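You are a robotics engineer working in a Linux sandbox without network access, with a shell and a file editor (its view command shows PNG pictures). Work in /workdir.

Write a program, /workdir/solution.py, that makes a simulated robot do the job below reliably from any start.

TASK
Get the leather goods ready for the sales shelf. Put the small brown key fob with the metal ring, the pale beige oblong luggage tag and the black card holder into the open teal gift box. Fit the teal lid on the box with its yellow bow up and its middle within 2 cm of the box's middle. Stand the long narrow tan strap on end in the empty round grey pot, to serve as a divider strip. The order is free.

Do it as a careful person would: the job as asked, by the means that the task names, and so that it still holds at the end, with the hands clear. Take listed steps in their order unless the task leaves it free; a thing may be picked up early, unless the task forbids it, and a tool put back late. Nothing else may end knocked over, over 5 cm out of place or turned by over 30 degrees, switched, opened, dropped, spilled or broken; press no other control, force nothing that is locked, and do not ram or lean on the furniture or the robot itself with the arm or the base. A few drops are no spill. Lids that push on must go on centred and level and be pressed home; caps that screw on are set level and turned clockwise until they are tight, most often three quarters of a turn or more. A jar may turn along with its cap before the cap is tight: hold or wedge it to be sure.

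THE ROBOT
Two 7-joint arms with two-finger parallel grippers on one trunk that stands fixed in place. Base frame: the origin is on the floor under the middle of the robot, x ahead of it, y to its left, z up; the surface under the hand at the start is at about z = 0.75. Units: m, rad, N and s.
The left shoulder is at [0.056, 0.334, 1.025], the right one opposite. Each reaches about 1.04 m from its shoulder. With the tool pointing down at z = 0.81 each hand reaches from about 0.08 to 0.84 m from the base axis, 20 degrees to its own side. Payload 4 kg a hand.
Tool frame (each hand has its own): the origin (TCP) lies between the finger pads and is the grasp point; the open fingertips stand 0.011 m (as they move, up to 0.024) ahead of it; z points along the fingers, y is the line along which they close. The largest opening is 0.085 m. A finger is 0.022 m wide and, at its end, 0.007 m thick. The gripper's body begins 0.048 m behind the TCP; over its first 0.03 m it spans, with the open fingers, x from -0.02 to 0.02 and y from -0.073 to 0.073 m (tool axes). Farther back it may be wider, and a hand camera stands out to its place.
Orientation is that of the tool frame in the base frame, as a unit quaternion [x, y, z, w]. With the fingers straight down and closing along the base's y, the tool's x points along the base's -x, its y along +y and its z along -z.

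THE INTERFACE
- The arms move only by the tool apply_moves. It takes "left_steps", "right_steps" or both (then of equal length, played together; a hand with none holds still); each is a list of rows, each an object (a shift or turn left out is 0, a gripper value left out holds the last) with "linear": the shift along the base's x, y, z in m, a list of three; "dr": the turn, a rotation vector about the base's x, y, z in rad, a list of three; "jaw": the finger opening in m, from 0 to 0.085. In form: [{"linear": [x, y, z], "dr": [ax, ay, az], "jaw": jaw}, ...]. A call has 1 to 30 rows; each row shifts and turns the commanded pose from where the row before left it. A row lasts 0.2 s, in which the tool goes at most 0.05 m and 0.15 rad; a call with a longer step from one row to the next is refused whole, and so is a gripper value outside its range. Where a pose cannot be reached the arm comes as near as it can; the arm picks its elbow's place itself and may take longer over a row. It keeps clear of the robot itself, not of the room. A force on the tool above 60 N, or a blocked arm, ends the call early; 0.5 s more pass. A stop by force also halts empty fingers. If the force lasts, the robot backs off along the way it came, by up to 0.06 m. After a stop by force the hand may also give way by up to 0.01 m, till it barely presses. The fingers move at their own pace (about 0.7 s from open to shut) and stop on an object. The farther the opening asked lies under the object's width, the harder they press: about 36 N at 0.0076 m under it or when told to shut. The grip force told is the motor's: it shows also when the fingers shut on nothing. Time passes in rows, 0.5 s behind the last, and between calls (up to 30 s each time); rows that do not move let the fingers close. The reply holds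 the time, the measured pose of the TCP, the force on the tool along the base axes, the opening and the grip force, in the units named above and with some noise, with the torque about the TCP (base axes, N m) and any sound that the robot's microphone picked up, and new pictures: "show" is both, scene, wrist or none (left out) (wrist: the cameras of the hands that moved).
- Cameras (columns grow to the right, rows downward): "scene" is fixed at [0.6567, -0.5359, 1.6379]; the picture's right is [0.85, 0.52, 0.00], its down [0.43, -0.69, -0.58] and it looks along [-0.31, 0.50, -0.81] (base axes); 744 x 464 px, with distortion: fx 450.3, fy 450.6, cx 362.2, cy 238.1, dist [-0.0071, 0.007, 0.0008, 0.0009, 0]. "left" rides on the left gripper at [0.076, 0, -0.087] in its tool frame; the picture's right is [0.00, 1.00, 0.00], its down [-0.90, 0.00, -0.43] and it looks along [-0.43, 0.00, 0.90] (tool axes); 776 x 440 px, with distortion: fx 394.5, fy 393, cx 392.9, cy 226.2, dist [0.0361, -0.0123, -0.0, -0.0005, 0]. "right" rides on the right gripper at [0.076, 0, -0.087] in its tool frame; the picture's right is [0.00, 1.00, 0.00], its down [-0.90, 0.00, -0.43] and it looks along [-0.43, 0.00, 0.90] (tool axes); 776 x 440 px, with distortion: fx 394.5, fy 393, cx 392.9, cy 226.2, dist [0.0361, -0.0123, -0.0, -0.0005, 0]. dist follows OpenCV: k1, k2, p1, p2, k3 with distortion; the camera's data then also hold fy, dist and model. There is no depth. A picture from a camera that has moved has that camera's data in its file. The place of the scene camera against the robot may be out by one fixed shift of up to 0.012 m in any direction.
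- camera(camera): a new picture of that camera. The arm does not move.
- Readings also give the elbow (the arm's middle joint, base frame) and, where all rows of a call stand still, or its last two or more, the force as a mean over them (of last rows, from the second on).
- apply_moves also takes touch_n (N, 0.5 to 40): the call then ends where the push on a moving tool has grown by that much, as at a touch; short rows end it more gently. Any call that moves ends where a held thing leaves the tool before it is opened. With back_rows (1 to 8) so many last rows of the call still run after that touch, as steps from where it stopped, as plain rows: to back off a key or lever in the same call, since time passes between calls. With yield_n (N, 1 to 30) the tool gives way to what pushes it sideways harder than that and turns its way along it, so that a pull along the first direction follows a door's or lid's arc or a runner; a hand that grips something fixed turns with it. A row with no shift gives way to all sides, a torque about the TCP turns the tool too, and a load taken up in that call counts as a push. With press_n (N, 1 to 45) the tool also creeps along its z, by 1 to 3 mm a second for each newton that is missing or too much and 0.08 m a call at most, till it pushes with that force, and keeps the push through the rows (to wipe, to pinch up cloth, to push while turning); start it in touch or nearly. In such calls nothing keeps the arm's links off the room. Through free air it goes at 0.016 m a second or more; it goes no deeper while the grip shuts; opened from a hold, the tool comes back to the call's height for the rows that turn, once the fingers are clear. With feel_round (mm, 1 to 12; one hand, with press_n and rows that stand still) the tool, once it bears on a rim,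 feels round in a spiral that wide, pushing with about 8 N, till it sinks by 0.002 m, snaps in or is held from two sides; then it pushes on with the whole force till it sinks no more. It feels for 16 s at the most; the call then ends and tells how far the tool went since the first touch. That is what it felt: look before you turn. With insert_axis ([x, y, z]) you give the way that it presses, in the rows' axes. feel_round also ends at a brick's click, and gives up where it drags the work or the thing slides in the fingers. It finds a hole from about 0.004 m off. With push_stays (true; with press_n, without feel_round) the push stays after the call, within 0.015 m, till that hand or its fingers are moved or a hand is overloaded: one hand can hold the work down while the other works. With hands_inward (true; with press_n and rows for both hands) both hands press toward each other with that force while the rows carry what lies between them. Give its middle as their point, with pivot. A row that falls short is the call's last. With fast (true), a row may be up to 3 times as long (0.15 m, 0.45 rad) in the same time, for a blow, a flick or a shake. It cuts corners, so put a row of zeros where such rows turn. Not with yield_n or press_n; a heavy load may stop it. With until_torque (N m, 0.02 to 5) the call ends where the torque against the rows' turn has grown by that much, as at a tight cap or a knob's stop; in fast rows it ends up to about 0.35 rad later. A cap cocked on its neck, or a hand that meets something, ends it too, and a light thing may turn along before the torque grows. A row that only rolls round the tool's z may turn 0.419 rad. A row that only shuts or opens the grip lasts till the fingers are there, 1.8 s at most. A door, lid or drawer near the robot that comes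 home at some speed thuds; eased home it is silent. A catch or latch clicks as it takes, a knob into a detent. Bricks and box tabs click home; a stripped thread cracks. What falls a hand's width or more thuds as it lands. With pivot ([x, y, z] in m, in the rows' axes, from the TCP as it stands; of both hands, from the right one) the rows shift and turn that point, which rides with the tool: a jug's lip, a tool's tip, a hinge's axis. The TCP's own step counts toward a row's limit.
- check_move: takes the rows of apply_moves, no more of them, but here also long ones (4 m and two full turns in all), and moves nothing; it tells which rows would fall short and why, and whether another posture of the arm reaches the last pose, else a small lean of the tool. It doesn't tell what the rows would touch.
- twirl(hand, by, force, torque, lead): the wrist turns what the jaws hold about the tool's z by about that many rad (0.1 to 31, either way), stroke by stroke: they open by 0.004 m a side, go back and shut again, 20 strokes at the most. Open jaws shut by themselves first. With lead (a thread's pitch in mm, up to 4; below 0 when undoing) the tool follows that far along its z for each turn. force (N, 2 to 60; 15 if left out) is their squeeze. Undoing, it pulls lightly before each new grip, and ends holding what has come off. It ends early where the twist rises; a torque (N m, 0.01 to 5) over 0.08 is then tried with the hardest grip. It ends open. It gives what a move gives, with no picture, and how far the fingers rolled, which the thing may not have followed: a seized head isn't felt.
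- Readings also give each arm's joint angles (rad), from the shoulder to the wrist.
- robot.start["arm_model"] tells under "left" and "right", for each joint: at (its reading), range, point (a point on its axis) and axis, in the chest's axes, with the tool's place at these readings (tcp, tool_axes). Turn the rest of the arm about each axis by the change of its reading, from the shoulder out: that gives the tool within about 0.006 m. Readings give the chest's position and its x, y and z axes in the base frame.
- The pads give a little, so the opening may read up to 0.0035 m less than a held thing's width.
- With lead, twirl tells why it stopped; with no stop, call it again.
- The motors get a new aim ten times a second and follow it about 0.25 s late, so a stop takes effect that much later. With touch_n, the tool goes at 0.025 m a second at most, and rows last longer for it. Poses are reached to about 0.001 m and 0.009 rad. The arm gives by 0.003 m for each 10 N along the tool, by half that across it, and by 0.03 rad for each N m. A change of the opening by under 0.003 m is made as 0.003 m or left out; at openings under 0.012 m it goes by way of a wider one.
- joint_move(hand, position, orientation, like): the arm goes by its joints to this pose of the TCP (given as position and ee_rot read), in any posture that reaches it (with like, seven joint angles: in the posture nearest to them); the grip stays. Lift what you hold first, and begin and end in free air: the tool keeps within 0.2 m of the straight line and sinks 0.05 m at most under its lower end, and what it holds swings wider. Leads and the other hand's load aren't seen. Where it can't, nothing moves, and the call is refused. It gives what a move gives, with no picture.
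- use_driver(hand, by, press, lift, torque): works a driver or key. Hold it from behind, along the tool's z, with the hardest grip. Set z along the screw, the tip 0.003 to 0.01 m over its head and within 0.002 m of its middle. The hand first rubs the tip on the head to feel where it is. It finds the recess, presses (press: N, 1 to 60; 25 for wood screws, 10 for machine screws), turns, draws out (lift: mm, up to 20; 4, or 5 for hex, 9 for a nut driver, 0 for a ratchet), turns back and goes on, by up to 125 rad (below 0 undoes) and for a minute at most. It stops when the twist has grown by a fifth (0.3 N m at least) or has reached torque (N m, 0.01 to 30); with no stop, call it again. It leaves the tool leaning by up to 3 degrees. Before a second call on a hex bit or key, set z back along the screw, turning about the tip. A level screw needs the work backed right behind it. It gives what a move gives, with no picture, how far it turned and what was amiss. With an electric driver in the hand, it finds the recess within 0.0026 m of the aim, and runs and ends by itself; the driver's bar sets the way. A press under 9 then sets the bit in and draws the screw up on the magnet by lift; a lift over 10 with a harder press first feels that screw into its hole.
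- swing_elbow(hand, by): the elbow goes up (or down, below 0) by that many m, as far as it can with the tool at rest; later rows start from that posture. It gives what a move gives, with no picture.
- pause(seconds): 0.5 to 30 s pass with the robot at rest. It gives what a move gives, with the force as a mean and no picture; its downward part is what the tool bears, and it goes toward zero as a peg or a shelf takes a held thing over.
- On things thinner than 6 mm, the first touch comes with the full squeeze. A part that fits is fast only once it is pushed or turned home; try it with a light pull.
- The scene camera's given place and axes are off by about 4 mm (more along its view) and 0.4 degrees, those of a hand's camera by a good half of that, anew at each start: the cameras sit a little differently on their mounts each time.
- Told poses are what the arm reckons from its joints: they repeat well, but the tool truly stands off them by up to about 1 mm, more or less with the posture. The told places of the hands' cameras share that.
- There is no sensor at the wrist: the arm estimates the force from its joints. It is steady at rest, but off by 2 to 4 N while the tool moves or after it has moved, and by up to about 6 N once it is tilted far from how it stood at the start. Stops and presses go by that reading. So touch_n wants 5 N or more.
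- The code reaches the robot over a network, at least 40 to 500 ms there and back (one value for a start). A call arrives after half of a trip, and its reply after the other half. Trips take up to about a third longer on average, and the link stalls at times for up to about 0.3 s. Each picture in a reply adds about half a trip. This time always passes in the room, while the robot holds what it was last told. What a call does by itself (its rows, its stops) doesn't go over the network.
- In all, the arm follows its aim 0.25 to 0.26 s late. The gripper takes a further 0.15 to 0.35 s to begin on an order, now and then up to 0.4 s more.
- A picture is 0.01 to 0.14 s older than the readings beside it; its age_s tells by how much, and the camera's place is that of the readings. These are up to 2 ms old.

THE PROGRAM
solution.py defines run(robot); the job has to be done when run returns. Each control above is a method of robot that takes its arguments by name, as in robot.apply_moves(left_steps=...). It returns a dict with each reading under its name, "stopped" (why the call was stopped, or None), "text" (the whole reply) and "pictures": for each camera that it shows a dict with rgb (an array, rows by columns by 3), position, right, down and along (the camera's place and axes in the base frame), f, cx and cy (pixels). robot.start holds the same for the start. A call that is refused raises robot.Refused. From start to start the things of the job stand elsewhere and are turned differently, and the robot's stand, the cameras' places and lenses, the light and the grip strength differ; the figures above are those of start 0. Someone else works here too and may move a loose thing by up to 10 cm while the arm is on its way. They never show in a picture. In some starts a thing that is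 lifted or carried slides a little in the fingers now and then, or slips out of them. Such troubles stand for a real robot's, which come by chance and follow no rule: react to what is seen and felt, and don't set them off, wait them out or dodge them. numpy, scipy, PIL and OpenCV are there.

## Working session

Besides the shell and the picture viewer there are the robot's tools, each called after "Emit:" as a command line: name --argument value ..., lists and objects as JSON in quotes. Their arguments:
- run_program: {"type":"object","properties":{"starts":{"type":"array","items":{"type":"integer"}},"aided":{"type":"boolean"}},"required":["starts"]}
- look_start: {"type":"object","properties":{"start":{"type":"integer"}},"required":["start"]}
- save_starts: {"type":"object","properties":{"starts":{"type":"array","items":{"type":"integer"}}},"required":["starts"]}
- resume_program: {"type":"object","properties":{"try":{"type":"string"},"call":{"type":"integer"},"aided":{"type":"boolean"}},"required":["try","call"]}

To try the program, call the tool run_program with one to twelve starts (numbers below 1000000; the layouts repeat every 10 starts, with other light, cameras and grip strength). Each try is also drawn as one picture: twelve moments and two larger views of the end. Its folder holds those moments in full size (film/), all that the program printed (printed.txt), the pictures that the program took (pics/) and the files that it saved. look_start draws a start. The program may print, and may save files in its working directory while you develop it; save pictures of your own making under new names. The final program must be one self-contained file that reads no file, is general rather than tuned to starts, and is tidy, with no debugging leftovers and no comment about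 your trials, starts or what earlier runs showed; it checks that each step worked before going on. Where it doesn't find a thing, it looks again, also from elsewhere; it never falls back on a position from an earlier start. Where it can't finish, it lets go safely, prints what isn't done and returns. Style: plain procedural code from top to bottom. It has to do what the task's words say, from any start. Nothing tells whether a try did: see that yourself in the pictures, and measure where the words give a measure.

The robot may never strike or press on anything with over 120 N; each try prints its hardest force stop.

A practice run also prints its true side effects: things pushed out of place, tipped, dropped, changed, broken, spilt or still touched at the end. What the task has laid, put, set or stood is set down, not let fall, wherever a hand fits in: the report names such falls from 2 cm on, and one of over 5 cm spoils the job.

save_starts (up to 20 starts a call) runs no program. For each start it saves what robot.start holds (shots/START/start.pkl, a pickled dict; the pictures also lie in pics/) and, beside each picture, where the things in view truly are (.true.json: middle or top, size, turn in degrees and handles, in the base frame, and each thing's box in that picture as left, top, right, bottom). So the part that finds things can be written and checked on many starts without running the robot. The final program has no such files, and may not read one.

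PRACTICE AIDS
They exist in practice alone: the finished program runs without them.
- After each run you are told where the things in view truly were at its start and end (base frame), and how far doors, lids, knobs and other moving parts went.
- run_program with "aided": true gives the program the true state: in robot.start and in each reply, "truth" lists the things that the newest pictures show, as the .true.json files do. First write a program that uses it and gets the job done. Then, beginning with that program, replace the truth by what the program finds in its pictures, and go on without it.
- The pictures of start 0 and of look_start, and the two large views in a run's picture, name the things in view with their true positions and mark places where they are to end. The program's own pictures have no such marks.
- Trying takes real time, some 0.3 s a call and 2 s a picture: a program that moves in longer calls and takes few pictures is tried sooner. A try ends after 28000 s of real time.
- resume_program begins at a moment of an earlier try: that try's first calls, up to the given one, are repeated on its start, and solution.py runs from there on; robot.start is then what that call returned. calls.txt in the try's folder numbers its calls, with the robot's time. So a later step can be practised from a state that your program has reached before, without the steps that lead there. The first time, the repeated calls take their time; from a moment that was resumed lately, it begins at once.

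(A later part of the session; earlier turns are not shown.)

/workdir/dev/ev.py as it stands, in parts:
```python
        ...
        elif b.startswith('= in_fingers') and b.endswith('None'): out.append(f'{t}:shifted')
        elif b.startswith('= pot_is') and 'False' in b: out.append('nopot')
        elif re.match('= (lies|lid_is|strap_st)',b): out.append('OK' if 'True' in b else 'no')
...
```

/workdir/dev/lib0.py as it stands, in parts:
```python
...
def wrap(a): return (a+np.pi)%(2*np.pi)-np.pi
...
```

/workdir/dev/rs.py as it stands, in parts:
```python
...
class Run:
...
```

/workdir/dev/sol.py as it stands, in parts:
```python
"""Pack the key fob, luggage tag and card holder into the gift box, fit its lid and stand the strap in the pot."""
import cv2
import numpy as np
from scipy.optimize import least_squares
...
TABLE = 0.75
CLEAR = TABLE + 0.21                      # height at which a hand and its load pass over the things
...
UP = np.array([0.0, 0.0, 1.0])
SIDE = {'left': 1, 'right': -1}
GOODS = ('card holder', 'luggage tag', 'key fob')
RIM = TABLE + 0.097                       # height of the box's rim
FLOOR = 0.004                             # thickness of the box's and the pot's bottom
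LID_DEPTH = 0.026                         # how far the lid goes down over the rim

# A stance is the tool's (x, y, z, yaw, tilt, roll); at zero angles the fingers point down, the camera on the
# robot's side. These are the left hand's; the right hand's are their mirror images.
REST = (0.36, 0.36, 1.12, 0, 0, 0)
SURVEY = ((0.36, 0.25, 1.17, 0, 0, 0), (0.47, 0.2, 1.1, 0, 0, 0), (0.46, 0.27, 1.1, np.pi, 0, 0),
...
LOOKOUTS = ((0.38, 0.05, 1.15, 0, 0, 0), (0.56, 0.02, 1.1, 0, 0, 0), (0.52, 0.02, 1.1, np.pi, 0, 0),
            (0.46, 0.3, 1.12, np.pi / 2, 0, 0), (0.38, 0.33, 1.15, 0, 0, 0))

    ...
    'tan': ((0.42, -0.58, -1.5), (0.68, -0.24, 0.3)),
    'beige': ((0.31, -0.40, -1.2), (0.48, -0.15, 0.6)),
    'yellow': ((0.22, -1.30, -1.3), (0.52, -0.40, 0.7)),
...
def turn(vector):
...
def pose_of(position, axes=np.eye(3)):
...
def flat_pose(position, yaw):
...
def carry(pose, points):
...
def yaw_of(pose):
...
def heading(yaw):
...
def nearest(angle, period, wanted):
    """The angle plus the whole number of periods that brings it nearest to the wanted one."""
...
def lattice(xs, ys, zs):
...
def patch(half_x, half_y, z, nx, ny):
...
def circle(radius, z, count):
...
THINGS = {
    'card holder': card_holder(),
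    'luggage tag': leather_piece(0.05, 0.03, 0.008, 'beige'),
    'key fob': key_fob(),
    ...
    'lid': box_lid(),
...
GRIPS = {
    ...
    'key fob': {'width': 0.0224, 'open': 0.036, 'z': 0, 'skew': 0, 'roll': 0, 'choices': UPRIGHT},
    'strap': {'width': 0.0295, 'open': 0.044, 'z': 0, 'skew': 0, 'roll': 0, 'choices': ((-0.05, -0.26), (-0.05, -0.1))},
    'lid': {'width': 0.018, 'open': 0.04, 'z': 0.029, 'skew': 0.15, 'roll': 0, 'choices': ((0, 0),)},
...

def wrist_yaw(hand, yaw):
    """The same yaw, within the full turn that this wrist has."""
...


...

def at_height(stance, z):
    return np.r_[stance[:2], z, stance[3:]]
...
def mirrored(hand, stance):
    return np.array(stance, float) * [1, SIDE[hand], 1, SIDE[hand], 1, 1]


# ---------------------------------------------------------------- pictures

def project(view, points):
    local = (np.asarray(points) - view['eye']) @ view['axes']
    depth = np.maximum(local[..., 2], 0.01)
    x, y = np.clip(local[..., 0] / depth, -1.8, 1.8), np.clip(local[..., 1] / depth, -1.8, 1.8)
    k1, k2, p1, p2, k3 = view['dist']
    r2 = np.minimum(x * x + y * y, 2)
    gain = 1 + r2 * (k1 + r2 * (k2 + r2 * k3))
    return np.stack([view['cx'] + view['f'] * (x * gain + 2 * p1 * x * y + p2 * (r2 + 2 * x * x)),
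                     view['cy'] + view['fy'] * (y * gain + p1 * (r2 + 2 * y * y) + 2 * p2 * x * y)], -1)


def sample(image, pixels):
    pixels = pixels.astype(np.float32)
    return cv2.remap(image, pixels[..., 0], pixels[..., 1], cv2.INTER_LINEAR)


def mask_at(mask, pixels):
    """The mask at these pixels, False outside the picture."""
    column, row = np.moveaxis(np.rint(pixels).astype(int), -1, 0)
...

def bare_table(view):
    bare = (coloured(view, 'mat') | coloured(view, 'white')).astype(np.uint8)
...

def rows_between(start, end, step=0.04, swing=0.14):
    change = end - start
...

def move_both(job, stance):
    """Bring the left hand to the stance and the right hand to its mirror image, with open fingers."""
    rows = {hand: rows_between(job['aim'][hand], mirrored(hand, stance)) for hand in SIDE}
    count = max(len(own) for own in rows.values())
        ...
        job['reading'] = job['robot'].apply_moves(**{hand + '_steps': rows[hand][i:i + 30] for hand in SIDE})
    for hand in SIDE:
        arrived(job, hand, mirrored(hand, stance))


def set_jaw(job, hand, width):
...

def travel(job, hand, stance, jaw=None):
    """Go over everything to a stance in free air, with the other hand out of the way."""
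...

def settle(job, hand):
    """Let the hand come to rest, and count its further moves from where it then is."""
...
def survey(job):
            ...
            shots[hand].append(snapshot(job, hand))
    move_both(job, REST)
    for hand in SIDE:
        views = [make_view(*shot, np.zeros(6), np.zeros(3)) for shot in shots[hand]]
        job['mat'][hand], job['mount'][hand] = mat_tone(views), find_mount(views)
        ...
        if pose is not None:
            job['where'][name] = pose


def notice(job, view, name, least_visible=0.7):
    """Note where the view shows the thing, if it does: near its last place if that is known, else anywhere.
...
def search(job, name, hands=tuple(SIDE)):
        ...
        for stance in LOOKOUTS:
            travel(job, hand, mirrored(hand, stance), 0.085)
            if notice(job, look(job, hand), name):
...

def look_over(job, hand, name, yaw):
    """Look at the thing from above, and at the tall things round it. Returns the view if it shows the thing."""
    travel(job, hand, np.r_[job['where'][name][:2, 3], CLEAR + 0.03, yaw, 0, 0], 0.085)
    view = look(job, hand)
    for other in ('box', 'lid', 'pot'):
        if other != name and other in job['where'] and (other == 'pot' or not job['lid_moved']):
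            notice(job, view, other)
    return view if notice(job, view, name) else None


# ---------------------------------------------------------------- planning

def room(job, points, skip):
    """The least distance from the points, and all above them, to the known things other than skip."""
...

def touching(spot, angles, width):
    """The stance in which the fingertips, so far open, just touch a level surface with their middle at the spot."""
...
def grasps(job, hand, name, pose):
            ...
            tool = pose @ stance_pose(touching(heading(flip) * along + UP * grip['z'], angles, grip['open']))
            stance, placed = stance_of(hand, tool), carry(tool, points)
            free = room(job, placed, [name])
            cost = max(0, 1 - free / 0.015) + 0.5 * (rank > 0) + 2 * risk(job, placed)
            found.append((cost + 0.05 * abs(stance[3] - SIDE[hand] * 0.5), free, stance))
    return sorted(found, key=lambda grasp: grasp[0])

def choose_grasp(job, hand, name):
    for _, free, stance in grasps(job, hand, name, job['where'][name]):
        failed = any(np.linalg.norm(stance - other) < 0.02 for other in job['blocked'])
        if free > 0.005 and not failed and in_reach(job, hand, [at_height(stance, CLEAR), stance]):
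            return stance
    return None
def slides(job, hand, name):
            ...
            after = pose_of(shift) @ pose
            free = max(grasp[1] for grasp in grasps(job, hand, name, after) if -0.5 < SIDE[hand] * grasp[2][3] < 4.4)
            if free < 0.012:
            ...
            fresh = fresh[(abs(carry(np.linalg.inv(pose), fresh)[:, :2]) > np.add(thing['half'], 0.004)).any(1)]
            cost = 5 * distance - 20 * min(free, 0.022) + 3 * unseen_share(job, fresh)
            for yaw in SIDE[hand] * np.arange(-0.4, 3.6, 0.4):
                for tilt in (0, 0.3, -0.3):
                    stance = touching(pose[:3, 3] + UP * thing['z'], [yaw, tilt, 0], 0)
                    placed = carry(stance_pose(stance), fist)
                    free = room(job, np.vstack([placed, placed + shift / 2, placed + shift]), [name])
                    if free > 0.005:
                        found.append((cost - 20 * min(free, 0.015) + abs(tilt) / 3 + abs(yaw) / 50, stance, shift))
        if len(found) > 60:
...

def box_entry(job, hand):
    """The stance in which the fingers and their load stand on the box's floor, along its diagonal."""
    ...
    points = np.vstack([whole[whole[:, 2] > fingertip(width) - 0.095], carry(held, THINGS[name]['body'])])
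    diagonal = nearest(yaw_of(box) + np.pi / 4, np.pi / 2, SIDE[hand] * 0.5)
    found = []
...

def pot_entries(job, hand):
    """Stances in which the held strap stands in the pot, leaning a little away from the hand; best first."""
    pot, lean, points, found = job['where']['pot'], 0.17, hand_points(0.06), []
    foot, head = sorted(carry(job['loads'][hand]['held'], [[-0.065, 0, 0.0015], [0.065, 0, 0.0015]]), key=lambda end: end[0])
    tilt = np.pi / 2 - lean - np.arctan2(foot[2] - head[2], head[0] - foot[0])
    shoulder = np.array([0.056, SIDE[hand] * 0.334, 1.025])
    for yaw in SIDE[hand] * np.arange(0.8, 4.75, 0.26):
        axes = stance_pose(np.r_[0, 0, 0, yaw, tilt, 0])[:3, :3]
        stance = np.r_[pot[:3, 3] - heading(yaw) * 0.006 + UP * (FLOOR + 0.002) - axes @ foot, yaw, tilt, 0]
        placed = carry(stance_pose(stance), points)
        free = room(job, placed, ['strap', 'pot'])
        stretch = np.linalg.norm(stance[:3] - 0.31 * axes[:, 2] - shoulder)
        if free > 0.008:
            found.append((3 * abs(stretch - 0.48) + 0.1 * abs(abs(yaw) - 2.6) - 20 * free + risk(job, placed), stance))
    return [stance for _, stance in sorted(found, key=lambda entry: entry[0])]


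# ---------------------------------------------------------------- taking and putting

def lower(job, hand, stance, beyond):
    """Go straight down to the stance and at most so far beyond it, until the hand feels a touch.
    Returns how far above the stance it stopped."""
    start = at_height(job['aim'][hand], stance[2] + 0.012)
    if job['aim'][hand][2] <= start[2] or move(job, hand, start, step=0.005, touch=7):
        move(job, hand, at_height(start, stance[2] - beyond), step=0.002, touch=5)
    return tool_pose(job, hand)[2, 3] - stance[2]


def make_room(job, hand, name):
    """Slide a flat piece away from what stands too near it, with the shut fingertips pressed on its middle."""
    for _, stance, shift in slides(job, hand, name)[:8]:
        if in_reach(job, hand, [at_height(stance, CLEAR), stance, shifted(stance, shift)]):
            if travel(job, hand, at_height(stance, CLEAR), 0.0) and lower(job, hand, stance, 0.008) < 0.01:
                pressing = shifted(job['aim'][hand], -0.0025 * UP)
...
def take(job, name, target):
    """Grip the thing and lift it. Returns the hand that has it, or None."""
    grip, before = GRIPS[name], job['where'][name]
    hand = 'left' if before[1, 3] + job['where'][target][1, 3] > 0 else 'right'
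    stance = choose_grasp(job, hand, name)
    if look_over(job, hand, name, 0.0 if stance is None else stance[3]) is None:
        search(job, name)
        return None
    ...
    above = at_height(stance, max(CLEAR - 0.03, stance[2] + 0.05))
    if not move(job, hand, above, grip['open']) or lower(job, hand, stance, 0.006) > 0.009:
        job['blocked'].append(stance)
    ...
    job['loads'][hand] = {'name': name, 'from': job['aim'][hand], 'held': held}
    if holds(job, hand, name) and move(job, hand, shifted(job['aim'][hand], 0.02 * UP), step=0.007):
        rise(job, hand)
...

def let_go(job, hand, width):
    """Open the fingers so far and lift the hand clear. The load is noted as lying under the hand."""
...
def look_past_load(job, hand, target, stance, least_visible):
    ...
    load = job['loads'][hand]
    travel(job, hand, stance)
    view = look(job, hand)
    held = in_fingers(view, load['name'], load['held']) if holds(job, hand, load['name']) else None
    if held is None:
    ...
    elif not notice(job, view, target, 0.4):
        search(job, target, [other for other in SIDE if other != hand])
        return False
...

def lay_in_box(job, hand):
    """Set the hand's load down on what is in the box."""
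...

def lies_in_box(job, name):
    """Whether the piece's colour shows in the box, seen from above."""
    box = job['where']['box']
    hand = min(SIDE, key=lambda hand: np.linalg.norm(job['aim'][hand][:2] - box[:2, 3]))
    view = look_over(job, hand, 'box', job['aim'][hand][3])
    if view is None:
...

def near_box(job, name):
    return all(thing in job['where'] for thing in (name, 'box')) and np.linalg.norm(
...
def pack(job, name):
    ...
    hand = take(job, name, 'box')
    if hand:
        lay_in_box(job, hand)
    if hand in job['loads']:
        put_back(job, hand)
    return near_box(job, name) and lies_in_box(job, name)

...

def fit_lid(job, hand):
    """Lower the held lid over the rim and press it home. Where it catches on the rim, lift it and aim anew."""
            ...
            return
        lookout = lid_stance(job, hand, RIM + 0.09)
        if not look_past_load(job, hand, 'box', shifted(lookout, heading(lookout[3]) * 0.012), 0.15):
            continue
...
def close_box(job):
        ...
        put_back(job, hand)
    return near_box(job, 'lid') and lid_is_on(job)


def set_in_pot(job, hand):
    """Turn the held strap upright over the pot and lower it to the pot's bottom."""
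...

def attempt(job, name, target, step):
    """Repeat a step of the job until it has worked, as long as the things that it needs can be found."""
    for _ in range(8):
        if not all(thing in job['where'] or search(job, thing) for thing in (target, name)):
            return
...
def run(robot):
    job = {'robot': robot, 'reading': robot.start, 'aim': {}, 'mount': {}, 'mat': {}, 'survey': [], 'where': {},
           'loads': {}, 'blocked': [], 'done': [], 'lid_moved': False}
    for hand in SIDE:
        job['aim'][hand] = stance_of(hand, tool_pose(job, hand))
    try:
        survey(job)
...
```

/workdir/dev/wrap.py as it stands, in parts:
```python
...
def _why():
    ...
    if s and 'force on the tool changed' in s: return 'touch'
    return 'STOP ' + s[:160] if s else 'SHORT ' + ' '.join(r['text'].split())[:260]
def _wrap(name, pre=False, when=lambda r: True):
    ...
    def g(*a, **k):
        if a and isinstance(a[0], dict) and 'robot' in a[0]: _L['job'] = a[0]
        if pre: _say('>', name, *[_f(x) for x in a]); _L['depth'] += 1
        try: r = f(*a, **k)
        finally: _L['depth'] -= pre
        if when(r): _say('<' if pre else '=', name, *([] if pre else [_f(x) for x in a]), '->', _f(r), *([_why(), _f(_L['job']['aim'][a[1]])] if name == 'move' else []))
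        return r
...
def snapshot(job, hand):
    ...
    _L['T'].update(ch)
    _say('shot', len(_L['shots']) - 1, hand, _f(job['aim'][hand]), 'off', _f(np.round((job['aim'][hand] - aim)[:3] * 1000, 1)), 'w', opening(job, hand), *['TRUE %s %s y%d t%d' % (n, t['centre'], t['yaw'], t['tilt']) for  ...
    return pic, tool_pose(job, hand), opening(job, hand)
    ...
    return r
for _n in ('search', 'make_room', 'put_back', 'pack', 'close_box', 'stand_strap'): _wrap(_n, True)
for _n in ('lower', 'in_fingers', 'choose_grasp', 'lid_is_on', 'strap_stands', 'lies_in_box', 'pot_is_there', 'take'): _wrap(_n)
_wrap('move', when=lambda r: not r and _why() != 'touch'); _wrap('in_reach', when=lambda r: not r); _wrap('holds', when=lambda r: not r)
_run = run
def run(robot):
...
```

View /workdir/view/s.png

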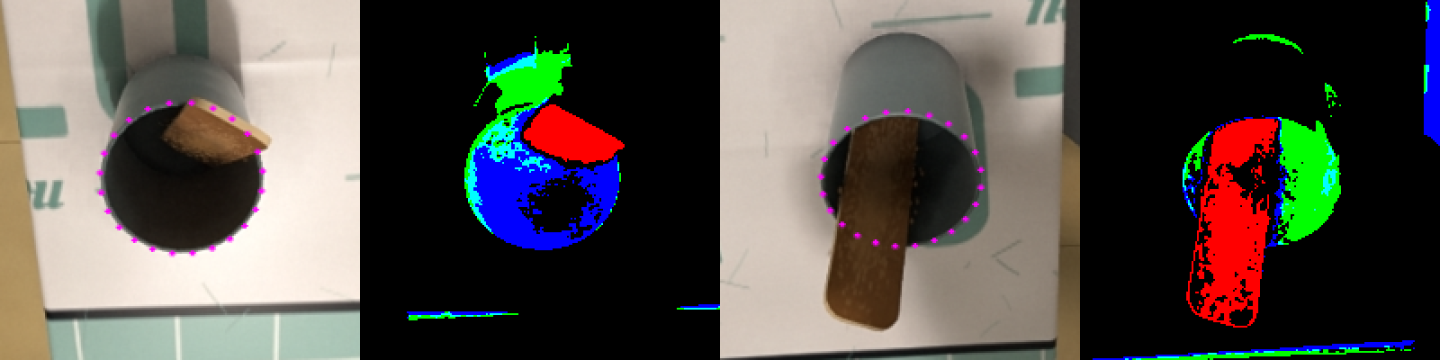

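```bash
cd /workdir/dev; cp sol.py sol_v2.py; python - <<'E'
s=open('sol.py').read()
def rep(a,b,n=1):
    global s
    assert s.count(a)==n,(s.count(a),a)
    s=s.replace(a,b)
def cut(a,b,new):
    global s
    assert s.count(a)==1 and s.count(b)>=1,(a,b)
    i=s.index(a); j=s.index(b,i+1); s=s[:i]+new+s[j:]

rep('import cv2\n','from contextlib import suppress\n\nimport cv2\n')
rep("LID_DEPTH = 0.026                         # how far the lid goes down over the rim\n",
"""LID_DEPTH = 0.026                         # how far the lid goes down over the rim
REACH = 0.69                              # how far from its shoulder a hand can work, pointing down
POSTURE = [0, 0.1, 0, 1.6, 0, 1.4, 2.0]   # joint angles of a resting arm, elbow up and far from all limits
""")
rep("REST = (0.36, 0.36, 1.12, 0, 0, 0)","REST = (0.38, 0.36, 1.12, 1.2, 0, 0)")
rep("(0.38, 0.33, 1.15, 0, 0, 0))","(0.38, 0.3, 1.15, 0.1, 0, 0))")
rep("    'beige': ((0.31","    'shaded tan': ((0.42, -0.60, -2.6), (0.90, -0.20, 0.3)),\n    'beige': ((0.31")
rep("'choices': ((-0.05, -0.26), (-0.05, -0.1))}","'choices': ((-0.04, -0.26), (-0.04, -0.1))}")

cut("def wrist_yaw(","def at_height(",'''def stance_of(pose, yaw):
    """The stance for a pose of the tool, within half a turn of the given yaw."""
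    return np.r_[pose[:3, 3], nearest(np.arctan2(-pose[1, 0], -pose[0, 0]), 2 * np.pi, yaw),
                 np.arcsin(pose[2, 0]), np.arctan2(-pose[2, 1], -pose[2, 2])]


''')
rep('''    return np.array(stance, float) * [1, SIDE[hand], 1, SIDE[hand], 1, 1]
''','''    return np.array(stance, float) * [1, SIDE[hand], 1, SIDE[hand], 1, 1]


def other(hand):
    return 'left' if hand == 'right' else 'right'


def from_shoulder(hand, position):
    return position[:3] - np.array([0.06, SIDE[hand] * 0.33, 1.025])


def wrist_yaw(hand, position, turned):
    """The yaw at which the wrist, working at this position, stands so far from the start of its one full turn."""
    way = from_shoulder(hand, position)
    return np.arctan2(way[1], way[0]) + SIDE[hand] * turned


def drawn_in(hand, stance):
    """The downward stance, brought as much nearer to the shoulder as the arm's length asks."""
    wrist = from_shoulder(hand, stance) + 0.31 * UP
    share = np.sqrt(0.715 ** 2 - wrist[2] ** 2) / np.hypot(*wrist[:2])
    return shifted(stance, min(0, share - 1) * wrist * [1, 1, 0])
''')
rep('''def bare_table(view):''','''def light_at(view, points):
    """The brightness of those of the points that are in view."""
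    pixels = project(view, points)
    return sample(view['tone'], pixels[None])[0, mask_at(view['clear'], pixels), 2]


def bare_table(view):''')

cut("def rows_between(","def move_both(",'''def steps_along(path, step=0.04, swing=0.14):
    """The path of stances, filled in so that no shift is longer than step and no turn wider than swing."""
    stances = [path[0]]
    for start, end in zip(path, path[1:]):
        change = end - start
        count = int(max(np.linalg.norm(change[:3]) / step, np.linalg.norm(change[3:]) / swing)) + 1
        stances += list(np.linspace(start, end, count + 1)[1:])
    return stances


def rows_along(stances):
    poses = [stance_pose(stance) for stance in stances]
    return [{'linear': (b - a)[:3, 3].tolist(), 'dr': Rotation.from_matrix(b[:3, :3] @ a[:3, :3].T).as_rotvec().tolist()}
            for a, b in zip(poses, poses[1:])]


def arrived(job, hand, stance):
    """Whether the hand is at the stance; the commanded stance is kept in step either way."""
    gap = np.linalg.inv(stance_pose(stance)) @ tool_pose(job, hand)
    there = (not job['reading']['stopped'] and np.linalg.norm(gap[:3, 3]) < 0.005
             and Rotation.from_matrix(gap[:3, :3]).magnitude() < 0.03)
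    job['aim'][hand] = stance if there else stance_of(tool_pose(job, hand), (job['aim'][hand][3] + stance[3]) / 2)
    return there


def move(job, hand, *path, jaw=None, step=0.04, touch=None):
    """Go straight from stance to stance; with touch, stop at a push of so many newtons. True if the hand got there."""
    stances = steps_along([job['aim'][hand], *path], step)
    for i in range(0, len(stances) - 1, 30):
        part = stances[i:i + 31]
        rows = rows_along(part)
        if jaw is not None:
            rows[0]['jaw'] = jaw
        job['reading'] = job['robot'].apply_moves(**{hand + '_steps': rows}, **({'touch_n': touch} if touch else {}))
        if not arrived(job, hand, part[-1]):
            if 'force on the tool changed' in (job['reading']['stopped'] or ''):
                job['aim'][hand] = at_height(part[-1], job['aim'][hand][2])
            return False
    return True


''')
rep("rows = {hand: rows_between(job['aim'][hand], mirrored(hand, stance)) for hand in SIDE}","rows = {hand: rows_along(steps_along([job['aim'][hand], mirrored(hand, stance)])) for hand in SIDE}")
rep('"""Go straight from stance to stance; with touch, stop at a push of so many newtons. True if the hand got there."""',
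    '"""Go straight from stance to stance. True if the hand got to the last.\n    With touch, a move straight down stops at a push of so many newtons."""')

cut("def travel(","def settle(",'''def rest(job, hand):
    """Bring the hand to its resting place, and unwind the arm if it has strayed from its plain posture."""
    stance = mirrored(hand, REST)
    if np.linalg.norm(job['aim'][hand] - stance) > 0.01:
        rise(job, hand)
        move(job, hand, stance)
    if abs(np.subtract(job['reading'][hand + '_joint angles'], POSTURE)).max() > 0.6:
        orientation = Rotation.from_matrix(stance_pose(stance)[:3, :3]).as_quat()
        with suppress(job['robot'].Refused):
            job['reading'] = job['robot'].joint_move(
                hand=hand, position=stance[:3].tolist(), orientation=orientation.tolist(), like=POSTURE)
            arrived(job, hand, stance)


def travel(job, hand, stance, jaw=None):
    """Go over everything to a stance in free air, with the other hand out of the way."""
    rest(job, other(hand))
    rise(job, hand)
    return move(job, hand, stance, jaw=jaw)


def in_reach(job, hand, path):
    stances = steps_along([job['aim'][hand], *path], 0.06, 0.2)
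    rows = rows_along(stances[::-(len(stances) // 30 + 1)][::-1][1:] if False else stances)
    return 'every row is in reach' in job['robot'].check_move(**{hand + '_steps': rows})['text']


''')
rep('''    rows = rows_along(stances[::-(len(stances) // 30 + 1)][::-1][1:] if False else stances)
''','''    rows = rows_along([stances[i] for i in np.linspace(0, len(stances) - 1, min(len(stances), 31)).round().astype(int)])
''')
rep("    move_both(job, REST)\n    for hand in SIDE:\n        views","    move_both(job, REST)\n    for hand in SIDE:\n        views")
rep('''            job['where'][name] = pose


def notice(''','''            job['where'][name] = job['surveyed'][name] = pose


def notice(''')
rep("travel(job, hand, mirrored(hand, stance), 0.085)","travel(job, hand, mirrored(hand, stance), 0.085)")
cut("def look_over(","# ---------------------------------------------------------------- planning",'''def look_over(job, hand, name, yaw):
    """Look at the thing from above, and at the tall things round it. Returns the view if it shows the thing."""
    travel(job, hand, drawn_in(hand, np.r_[job['where'][name][:2, 3], CLEAR + 0.03, yaw, 0, 0]), 0.085)
    view = look(job, hand)
    for tall in ('box', 'lid', 'pot'):
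        if tall != name and tall in job['where'] and (tall == 'pot' or not job['lid_moved']):
            notice(job, view, tall)
    return view if notice(job, view, name) else None


''')

cut("def room(","def touching(",'''def gaps(places, points, skip=()):
    """For each point: the distance from it, and all above it, to the nearest of the things other than skip."""
    least = np.full(len(points), 0.03)
    for name, pose in places.items():
        if name not in skip:
            thing, local = THINGS[name], (points - pose[:3, 3]) @ pose[:3, :3]
            beside = np.hypot(*np.maximum(abs(local[:, :2]) - thing['half'], 0).T) - thing.get('radius', 0)
            least = np.minimum(least, np.maximum(beside, local[:, 2] - thing['height']))
    return least


def room(job, points, skip):
    return gaps(job['where'], points, skip).min()


def seen_through(job, points):
    """For each point: whether a picture of the survey saw the bare table through it."""
    return np.any([mask_at(view['bare'], project(view, points)) for view in job['survey']], 0)


def open_share(job, points, skip):
    """The share of the points that have the table under them, with nothing on it other than skip."""
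    ground = points * [1, 1, 0] + UP * TABLE
    table = seen_through(job, ground) | (gaps(job['surveyed'], ground) < 0.02)
    return np.mean(table & (gaps(job['where'], ground, skip) > 0.005))


def risk(job, points):
    """A cost for bringing the raised parts of the hand where unknown things may stand."""
    raised = points[(points[:, 2] > TABLE + 0.04) & (points[:, 2] < TABLE + 0.16)]
    return 1 - seen_through(job, raised).mean() if len(raised) else 0.0


def span(job, hand, name):
    return np.hypot(*from_shoulder(hand, job['where'][name][:3, 3])[:2])


def choose_hand(job, name, target):
    """The hand that reaches the thing and has the shorter way to it and to its target."""
    return min(SIDE, key=lambda hand: (max(span(job, hand, name), REACH), max(span(job, hand, name), span(job, hand, target))))


''')
rep('''            stance, placed = stance_of(hand, tool), carry(tool, points)
            free = room(job, placed, [name])
            cost = max(0, 1 - free / 0.015) + 0.5 * (rank > 0) + 2 * risk(job, placed)
            found.append((cost + 0.05 * abs(stance[3] - SIDE[hand] * 0.5), free, stance))
''','''            stance, placed = stance_of(tool, wrist_yaw(hand, pose[:3, 3], np.pi)), carry(tool, points)
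            free, turned = room(job, placed, [name]), abs(stance[3] - wrist_yaw(hand, pose[:3, 3], 0))
            cost = max(0, 1 - free / 0.015) + 0.5 * (rank > 0) + 2 * risk(job, placed) + 0.05 * abs(turned - 1.9)
            if 0.1 < turned < 2 * np.pi - 0.2:
                found.append((cost, free, stance))
''')
rep("failed = any(np.linalg.norm(stance - other) < 0.02 for other in job['blocked'])","failed = any(np.linalg.norm(stance - blocked) < 0.02 for blocked in job['blocked'])")
rep("in_reach(job, hand, [at_height(stance, CLEAR), stance]):\n            return stance","in_reach(job, hand, [at_height(stance, CLEAR - 0.03), stance]):\n            return stance")
rep("free = max(grasp[1] for grasp in grasps(job, hand, name, after) if -0.5 < SIDE[hand] * grasp[2][3] < 4.4)","free = max(grasp[1] for grasp in grasps(job, hand, name, after))")
rep("3 * unseen_share(job, fresh)\n            for yaw in SIDE[hand] * np.arange(-0.4, 3.6, 0.4):","3 * (1 - open_share(job, fresh, [name]))\n            for turned in np.arange(0.4, 4.4, 0.4):")
rep("[yaw, tilt, 0], 0)\n","[wrist_yaw(hand, pose[:3, 3], turned), tilt, 0], 0)\n")
rep("+ abs(yaw) / 50, stance, shift))","+ abs(turned - 1.9) / 50, stance, shift))")

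rep('''def box_entry(job, hand):''','''def placing_yaw(job, hand, position):
    """The yaw at which the load was taken, or the nearest that leaves the wrist room to turn at this position."""
    return np.clip(job['loads'][hand]['from'][3], *sorted(wrist_yaw(hand, position, turned) for turned in (1.1, 5)))


def loaded_points(job, hand):
    load = job['loads'][hand]
    return np.vstack([hand_points(GRIPS[load['name']]['width']), carry(load['held'], THINGS[load['name']]['body'])])


def routes(job, hand, ending, target):
    """Paths that lift the load and carry it level to the stances of the ending, as (cost, path). Every step costs,
    the more the higher it is and the less open the table on which the load would land if it slipped."""
    start, skip, found = job['aim'][hand], [job['loads'][hand]['name'], target], []
    first, ring = at_height(start, ending[0][2]), np.vstack([circle(0.04, 0, 6), circle(0.09, 0, 12)])[:, :3]
    way = ending[0] - first
    aside = heading(np.arctan2(way[1], way[0]) + np.pi / 2)
    for share in (0.25, 0.5, 0.75):
        for offset in np.arange(-0.18, 0.19, 0.045):
            path = [first, shifted(first + share * way, aside * offset), *ending]
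            places = np.array(steps_along(path[:-1], 0.02, 0.07))[:, None, :3]
            landing = open_share(job, (places + ring).reshape(-1, 3), skip)
            found.append((len(places) * (1.1 + 3 * (first[2] - start[2]) - landing), path))
    return found


def is_clear(job, hand, path):
    """Whether the hand and its load pass the known things, and go low only where the table is open."""
    points, skip = loaded_points(job, hand), [job['loads'][hand]['name']]
    swept = np.vstack([carry(stance_pose(stance), points) for stance in steps_along(path, 0.02, 0.1)])
    low = swept[swept[:, 2] < TABLE + 0.07]
    return room(job, swept, skip) > 0.01 and (not len(low) or open_share(job, low, skip) > 0.85)


def midway_stance(job, hand):
    """The stance that sets the load down on open table, where both hands have room and a short way to it."""
    start, name, found = job['aim'][hand], job['loads'][hand]['name'], []
    points = carry(stance_pose(start), loaded_points(job, hand))
    for place in lattice(np.arange(0.34, 0.66, 0.02), np.arange(-0.24, 0.25, 0.02), [start[2]]):
        placed = points + place - start[:3]
        spans = [np.hypot(*from_shoulder(either, place)[:2]) for either in SIDE]
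        surroundings = open_share(job, place + patch(0.09, 0.09, 0, 9, 9), [name])
        if max(spans) < REACH - 0.03 and room(job, placed, [name]) > 0.02:
            found.append((max(spans) - 2 * surroundings, np.r_[place, start[3:]]))
    return min(found, key=lambda spot: spot[0], default=(0, start))[1]


def box_entry(job, hand):''')
rep("diagonal = nearest(yaw_of(box) + np.pi / 4, np.pi / 2, SIDE[hand] * 0.5)","diagonal = nearest(yaw_of(box) + np.pi / 4, np.pi / 2, placing_yaw(job, hand, box[:3, 3]))")

cut("def pot_entries(","# ---------------------------------------------------------------- taking",'''def pot_entries(job, hand):
    """Endings that bring the held strap up to the pot, turn it upright about its foot and stand it in there,
    leaning a little away from the hand."""
    pot, points, found = job['where']['pot'][:3, 3], loaded_points(job, hand), []
    foot, head = sorted(carry(job['loads'][hand]['held'], [[-0.065, 0, 0.0015], [0.065, 0, 0.0015]]), key=lambda end: end[0])
    level, upright = job['aim'][hand][4], np.pi / 2 - 0.12 - np.arctan2(foot[2] - head[2], head[0] - foot[0])
    for turned in np.arange(1.0, 5.4, 0.3):
        yaw = wrist_yaw(hand, pot, turned)
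        for height in (0.035, 0.14):
            ending = []
            for back, z, share in ((0.06, height, 0), (0.06, max(height, 0.06), 0.25), (0.06, max(height, 0.1), 0.5),
                                   (0.035, 0.105, 0.75), (0.007, 0.1, 1), (0.007, FLOOR + 0.001, 1)):
                stance = np.r_[pot - heading(yaw) * back + UP * z, yaw, level + share * (upright - level), 0]
                ending.append(shifted(stance, -stance_pose(stance)[:3, :3] @ foot))
            tool = stance_pose(ending[-1])
            stretch = np.linalg.norm(from_shoulder(hand, carry(tool, -0.31 * UP)))
            placed = carry(tool, points)
            if 0.32 < stretch < 0.66 and room(job, placed, ['strap', 'pot']) > 0.012 and risk(job, placed[placed[:, 2] > 0]) < 0.9:
                found.append(ending)
    return found


''')
rep(" and risk(job, placed[placed[:, 2] > 0]) < 0.9:",":")
rep('''            placed = carry(tool, points)
            if 0.32 < stretch < 0.66 and room(job, placed, ['strap', 'pot']) > 0.012:''','''            if 0.32 < stretch < 0.66 and room(job, carry(tool, points), ['strap', 'pot']) > 0.012:''')

rep('''    Returns how far above the stance it stopped."""''','''    Returns how far above the stance it stopped; endlessly far if the arm could not hold the line."""''')
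rep('''    return tool_pose(job, hand)[2, 3] - stance[2]


def make_room''','''    gap = tool_pose(job, hand)[:3, 3] - stance[:3]
    return gap[2] if np.hypot(*gap[:2]) < 0.006 else np.inf


def make_room''')
rep('''[at_height(stance, CLEAR), stance, shifted(stance, shift)]):
            if travel(job, hand, at_height(stance, CLEAR), 0.0) and''','''[at_height(stance, CLEAR - 0.03), stance, shifted(stance, shift)]):
            if travel(job, hand, at_height(stance, CLEAR - 0.03), 0.0) and''')
rep('''    """Grip the thing and lift it. Returns the hand that has it, or None."""
    grip, before = GRIPS[name], job['where'][name]
    hand = 'left' if before[1, 3] + job['where'][target][1, 3] > 0 else 'right'
    stance = choose_grasp(job, hand, name)
    if look_over(job, hand, name, 0.0 if stance is None else stance[3]) is None:
''','''    """Grip the thing where it lies. Returns the hand that has it, or None."""
    grip, before, hand = GRIPS[name], job['where'][name], choose_hand(job, name, target)
    rest(job, other(hand))
    rest(job, hand)
    stance = choose_grasp(job, hand, name)
    if look_over(job, hand, name, wrist_yaw(hand, before[:3, 3], 1) if stance is None else stance[3]) is None:
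''')
rep("if not move(job, hand, above, grip['open']) or","if not move(job, hand, above, jaw=grip['open']) or")
cut("    if holds(job, hand, name) and move(job, hand, shifted(job['aim'][hand], 0.02","def let_go(",'''    if holds(job, hand, name) and not span(job, hand, target) > REACH > span(job, other(hand), target):
        return hand
    if holds(job, hand, name):
        hand_over(job, hand)
    put_back(job, hand)
    return None


def bring(job, hand, endings, target=None):
    """Carry the load in one go, by the best route that is clear and in reach, to the last stance but one of an ending.
    Returns that ending's last stance if the hand got there."""
    start = job['aim'][hand]
    choices = [sorted(routes(job, hand, ending, target), key=lambda route: route[0]) for ending in endings]
    for choice in sorted(choices, key=lambda choice: choice[0][0]):
        path = next((path for _, path in choice[:9] if is_clear(job, hand, path[:-1])), None)
        if path is not None and in_reach(job, hand, path):
            lift = shifted(start, 0.007 * UP), shifted(start, 0.02 * UP)
            return path[-1] if move(job, hand, *lift, *path[:-1]) else None
    job['blocked'].append(start)
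    return None


def hand_over(job, hand):
    """Carry the load to where the other hand can take it; that is then its place to be put back."""
    stance = midway_stance(job, hand)
    if bring(job, hand, [[shifted(stance, (RIM + 0.02 - TABLE) * UP), stance]]) is not None:
        job['loads'][hand]['from'] = stance


''')
rep('''    travel(job, hand, stance)
    view = look(job, hand)
    held = in_fingers''','''    if np.linalg.norm(job['aim'][hand] - stance) > 0.003:
        travel(job, hand, stance)
    view = look(job, hand)
    held = in_fingers''')
rep("search(job, target, [other for other in SIDE if other != hand])","search(job, target, [other(hand)])")
cut("def lay_in_box(","def lies_in_box(",'''def over_box(job, hand):
    return shifted(box_entry(job, hand), (RIM + 0.02 - TABLE - FLOOR) * UP)


def lay_in_box(job, hand):
    """Set the hand's load down on what is in the box."""
    name = job['loads'][hand]['name']
    for most in (0.012, 0.012, 0.012, 0.025, 0.035):
        if hand not in job['loads'] or 'box' not in job['where']:
            return
        if look_past_load(job, hand, 'box', over_box(job, hand), 0.25):
            stance = shifted(box_entry(job, hand), 0.01 * UP)
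            if home_in(job, hand, over_box(job, hand)) and lower(job, hand, stance, 0.014) < most:
                let_go(job, hand, GRIPS[name]['width'] + 0.007)
            else:
                rise(job, hand)


def nearer_hand(job, name):
    return min(SIDE, key=lambda hand: np.linalg.norm(job['aim'][hand][:2] - job['where'][name][:2, 3]))


''')
rep('''    box = job['where']['box']
    hand = min(SIDE, key=lambda hand: np.linalg.norm(job['aim'][hand][:2] - box[:2, 3]))
''','''    hand = nearer_hand(job, 'box')
''',2)
cut("def near_box(","def fit_lid(",'''def near(job, name, target):
    return all(thing in job['where'] for thing in (name, target)) and np.linalg.norm(
        job['where'][name][:2, 3] - job['where'][target][:2, 3]) < 0.15


def pack(job, name):
    """One attempt to lay a piece into the box. True if it is in there."""
    hand = take(job, name, 'box')
    if hand and bring(job, hand, [[over_box(job, hand), box_entry(job, hand)]], 'box') is not None:
        lay_in_box(job, hand)
    if hand in job['loads']:
        put_back(job, hand)
    return near(job, name, 'box') and lies_in_box(job, name)


def lid_stance(job, hand, z, offset=(0, 0)):
    """The stance that holds the lid level and square over the box, with its lower edge at the height z."""
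    box = job['where']['box']
    middle, yaw = np.r_[carry(box, [*offset, 0])[:2], z], placing_yaw(job, hand, box[:3, 3])
    stances = [stance_of(flat_pose(middle, yaw_of(box) + quarter * np.pi / 2) @ np.linalg.inv(job['loads'][hand]['held']), yaw)
               for quarter in range(4)]
    return min(stances, key=lambda stance: abs(stance[3] - yaw))


def lid_lookout(job, hand):
    """The stance from which the camera sees the box's rim under the held lid."""
    stance = lid_stance(job, hand, RIM + 0.09)
    return drawn_in(hand, shifted(stance, heading(stance[3]) * 0.012))


''')
rep('''        lookout = lid_stance(job, hand, RIM + 0.09)
        if not look_past_load(job, hand, 'box', shifted(lookout, heading(lookout[3]) * 0.012), 0.15):''','''        if not look_past_load(job, hand, 'box', lid_lookout(job, hand), 0.15):''')
rep('''    if hand:
        job['lid_moved'] = True
        fit_lid(job, hand)
''','''    if hand:
        job['lid_moved'] = True
        if bring(job, hand, [[lid_lookout(job, hand), lid_stance(job, hand, RIM - LID_DEPTH)]], 'box') is not None:
            fit_lid(job, hand)
''')
rep("return near_box(job, 'lid') and","return near(job, 'lid', 'box') and")
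cut("def set_in_pot(","def attempt(",'''def set_in_pot(job, hand, stance):
    """Lower the upright strap to the stance; let go if it got there and the pot's dark inside shows round its foot."""
    if lower(job, hand, stance, 0) < 0.008:
        bottom = carry(job['where']['pot'], patch(0.018, 0.018, FLOOR, 12, 12))
        if np.mean(light_at(look(job, hand), bottom) < -1.6) > 0.5:
            let_go(job, hand, 0.05)
    rise(job, hand, TABLE + 0.26)


def strap_stands(job):
    """Whether the strap shows in the pot's dark mouth, seen from above."""
    pot, hand = job['where']['pot'], nearer_hand(job, 'pot')
    mouth = carry(pot, patch(0.02, 0.02, THINGS['pot']['height'], 15, 15))
    for yaw in (wrist_yaw(hand, pot[:3, 3], turned) for turned in (2.4, 1.2)):
        travel(job, hand, drawn_in(hand, np.r_[pot[:2, 3] - heading(yaw)[:2] * 0.05, TABLE + 0.26, yaw, 0, 0]), 0.085)
        view = look(job, hand)
        if mask_at(coloured(view, 'shaded tan'), project(view, mouth)).mean() > 0.08 and np.mean(light_at(view, mouth) < -1.3) > 0.15:
            return True
    return False


def stand_strap(job):
    """One attempt to stand the strap in the pot. True if it stands there."""
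    hand = choose_hand(job, 'pot', 'strap')
    if look_over(job, hand, 'pot', wrist_yaw(hand, job['where']['pot'][:3, 3], 1.2)) is None:
        search(job, 'pot')
        return False
    hand = take(job, 'strap', 'pot')
    stance = bring(job, hand, pot_entries(job, hand), 'pot') if hand else None
    if stance is not None:
        set_in_pot(job, hand, stance)
    if hand in job['loads']:
        put_back(job, hand)
    return near(job, 'strap', 'pot') and strap_stands(job)


''')
rep("for _ in range(8):\n        if not all","for _ in range(14):\n        if not all")
rep("""'survey': [], 'where': {},
           'loads': {}""","""'survey': [], 'surveyed': {},
           'where': {}, 'loads': {}""")
rep("job['aim'][hand] = stance_of(hand, tool_pose(job, hand))\n    try","job['aim'][hand] = stance_of(tool_pose(job, hand), 0)\n    try")
rep('''    for hand in SIDE:
        rise(job, hand)
    move_both(job, REST)
    left''','''    for hand in SIDE:
        rest(job, hand)
    left''')
open('sol.py','w').write(s)
E
python -m pyflakes sol.py 2>/dev/null || python -c "import ast;ast.parse(open('sol.py').read())"; grep -n "stance_of(\|rows_between\|unseen_share\|home_in" sol.py
```

```text
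232:def stance_of(pose, yaw):
553:    job['aim'][hand] = stance if there else stance_of(tool_pose(job, hand), (job['aim'][hand][3] + stance[3]) / 2)
753:            stance, placed = stance_of(tool, wrist_yaw(hand, pose[:3, 3], np.pi)), carry(tool, points)
1024:def home_in(job, hand, stance, step=0.04, touch=None):
1044:            if home_in(job, hand, over_box(job, hand)) and lower(job, hand, stance, 0.014) < most:
1089:    stances = [stance_of(flat_pose(middle, yaw_of(box) + quarter * np.pi / 2) @ np.linalg.inv(job['loads'][hand]['held']), yaw)
1110:        if move(job, hand, shifted(stance, 0.025 * UP)) and home_in(job, hand, stance, 0.005, 6):
1191:        job['aim'][hand] = stance_of(tool_pose(job, hand), 0)
```

```bash
cd /workdir/dev; python - <<'E'
s=open('wrap.py').read()
s=s.replace("'SHORT ' + ' '.join(r['text'].split())[:260]","'SHORT ' + ' '.join(' '.join(l for l in r['text'].split('\\n') if not l.startswith(('t:', 'left_', 'right_', 'chest'))).split())[:260] + str(r['left_joint angles']) + str(r['right_joint angles'])")
s=s.replace("'pot_is_there', 'take')","'take')").replace("'pack', 'close_box', 'stand_strap')","'pack', 'close_box', 'stand_strap', 'bring', 'hand_over', 'set_in_pot')")
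s=s.replace("'w', opening(job, hand), *[","'w', opening(job, hand), 'J', _f(np.round(job['reading'][hand + '_joint angles'], 1)), *[")
s=s.replace("*[_f(x) for x in a]); _L['depth'] += 1","*[_f(x) for x in a if name != 'bring']); _L['depth'] += 1")
s=s.replace("*([] if pre else [_f(x) for x in a])","*([] if pre else [_f(x) for x in (a[:2] + a[-1:] if name == 'move' else a)])")
s=s.replace("_run = run","""_mv = move
def move(job, hand, *path, **k):
    if len(path) > 2: _say('path', hand, len(steps_along([job['aim'][hand], *path])), 'rows', *[_f(np.round(p[:5], 2)) for p in path[2:6]], '..', _f(np.round(path[-1][:5], 2)))
    r = _mv(job, hand, *path, **k)
    if len(path) > 2: _say('off', _f(np.round((tool_pose(job, hand)[:3, 3] - path[-1][:3]) * 1000, 1)))
    return r
_run = run""")
open('wrap.py','w').write(s)
s=open('ev.py').read()
s=s.replace("elif b.startswith('= pot_is') and 'False' in b: out.append('nopot')","elif b.startswith('> hand_over'): out.append('relay')\n        elif b.startswith('< bring') and b.endswith('None') and 'LOST' not in out[-1]: out.append('noroute')")
open('ev.py','w').write(s)
E
cat > build.sh <<'E'
#!/bin/sh
cd /workdir && cat dev/sol.py dev/wrap.py > solution.py && python -c "import ast;ast.parse(open('solution.py').read())"
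E
chmod +x build.sh; ./build.sh
python - <<'E'
# offline smoke test of the planners
from rs import *
import time
r=Run('013_start4'); views=[r.view(i) for i in range(6)]
job={'survey':views,'where':{},'surveyed':{},'loads':{},'aim':{},'blocked':[]}
for v in views: v['bare']=bare_table(v)
job['surveyed']=dict(r.shots[10]['where']); w=job['where']=dict(job['surveyed'])
for n in GOODS: w[n]=w['box']
w['lid']=pose_of([0,0,.071])@w['box']
for c,f,st in grasps(job,'right','strap',w['strap']):
    print(round(c,2),round(f,3),st)
    job['aim']['right']=st; job['loads']['right']={'name':'strap','from':st,'held':np.linalg.inv(stance_pose(st))@w['strap']}
    t=time.time(); E=pot_entries(job,'right'); ch=[sorted(routes(job,'right',e,'pot'),key=lambda r:r[0]) for e in E]; print(len(E),time.time()-t)
    for c in sorted(ch,key=lambda c:c[0][0])[:6]:
        t=time.time(); k=next((k for k,(_,p) in enumerate(c[:9]) if is_clear(job,'right',p[:-1])),None); print('  ',round(c[0][0],1),k,c[k or 0][1][1][:4],c[0][1][-1],round(time.time()-t,2))
job['loads']['right']['name']='strap'; t=time.time(); print(midway_stance(job,'right'),time.time()-t)
E
```

```text
0.94 0.004 [ 0.3551 -0.1722  0.7742 -3.4106 -0.26   -0.    ]
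10 0.2929210662841797
   8.2 None [ 0.3836 -0.2362  0.8077 -3.5968] [ 0.3777 -0.2816  0.8676 -4.1552  1.1908  0.    ] 0.08
   14.9 None [ 0.5114 -0.2697  0.8077 -2.5829] [ 0.3784 -0.2857  0.8676 -1.7552  1.1908  0.    ] 0.09
   18.3 None [ 0.5367 -0.1557  0.8077 -2.4329] [ 0.3791 -0.2857  0.8676 -1.4552  1.1908  0.    ] 0.1
   20.8 0 [ 0.3836 -0.2362  0.9127 -3.5968] [ 0.3777 -0.2816  0.8676 -4.1552  1.1908  0.    ] 0.01
   20.9 None [ 0.3438 -0.161   0.8077 -2.8468] [ 0.3798 -0.2856  0.8676 -1.1552  1.1908  0.    ] 0.1
   24.2 None [ 0.3243 -0.2119  0.8077 -2.7718] [ 0.3803 -0.2852  0.8676 -0.8552  1.1908  0.    ] 0.11
1.49 0.03 [ 0.267  -0.1479  0.7742 -0.269  -0.26    0.    ]
10 0.27739477157592773
   13.1 None [ 0.3467 -0.2594  0.8077 -0.7121] [ 0.3798 -0.2856  0.8676 -1.1552  1.1908  0.    ] 0.08
   14.0 None [ 0.3569 -0.1528  0.8077 -0.5621] [ 0.3803 -0.2852  0.8676 -0.8552  1.1908  0.    ] 0.08
   14.2 None [ 0.3597 -0.2576  0.8077 -0.8621] [ 0.3791 -0.2857  0.8676 -1.4552  1.1908  0.    ] 0.09
   15.4 None [ 0.378  -0.3074  0.8077 -1.0121] [ 0.3784 -0.2857  0.8676 -1.7552  1.1908  0.    ] 0.09
   19.5 None [ 0.354  -0.1917  0.8077 -1.2406] [ 0.3777 -0.2816  0.8676 -4.1552  1.1908  0.    ] 0.13
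   25.0 0 [ 0.3569 -0.1528  0.9127 -0.5621] [ 0.3803 -0.2852  0.8676 -0.8552  1.1908  0.    ] 0.01
1.68 0.03 [ 0.2703 -0.1488  0.7731 -0.269  -0.1     0.    ]
10 0.27101564407348633
   12.9 None [ 0.3458 -0.263   0.8066 -0.7121] [ 0.3795 -0.2849  0.864  -1.1552  1.3508  0.    ] 0.08
   13.3 None [ 0.3589 -0.1655  0.8066 -0.5621] [ 0.3799 -0.2847  0.864  -0.8552  1.3508  0.    ] 0.07
   14.0 None [ 0.3598 -0.2605  0.8066 -0.8621] [ 0.379  -0.2851  0.864  -1.4552  1.3508  0.    ] 0.09
   15.4 None [ 0.3775 -0.31    0.8066 -1.0121] [ 0.3786 -0.2851  0.864  -1.7552  1.3508  0.    ] 0.09
   19.4 None [ 0.3562 -0.1919  0.8066 -1.2406] [ 0.378  -0.2822  0.864  -4.1552  1.3508  0.    ] 0.13
   24.3 0 [ 0.3589 -0.1655  0.9116 -0.5621] [ 0.3799 -0.2847  0.864  -0.8552  1.3508  0.    ] 0.01
1.78 0.0 [ 0.3517 -0.1712  0.7731 -3.4106 -0.1    -0.    ]
10 0.2929809093475342
   8.0 None [ 0.4095 -0.2983  0.8066 -3.7829] [ 0.378  -0.2822  0.864  -4.1552  1.3508  0.    ] 0.09
   14.8 None [ 0.5011 -0.2789  0.8066 -2.5829] [ 0.3786 -0.2851  0.864  -1.7552  1.3508  0.    ] 0.09
   17.9 None [ 0.5337 -0.1703  0.8066 -2.4329] [ 0.379  -0.2851  0.864  -1.4552  1.3508  0.    ] 0.09
   20.3 0 [ 0.4095 -0.2983  0.9116 -3.7829] [ 0.378  -0.2822  0.864  -4.1552  1.3508  0.    ] 0.01
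   20.8 None [ 0.3416 -0.1611  0.8066 -2.8468] [ 0.3795 -0.2849  0.864  -1.1552  1.3508  0.    ] 0.1
   23.7 None [ 0.3236 -0.2121  0.8066 -2.7718] [ 0.3799 -0.2847  0.864  -0.8552  1.3508  0.    ] 0.11
[ 0.36    0.16    0.7731 -3.4106 -0.1    -0.    ] 0.2613711357116699
```

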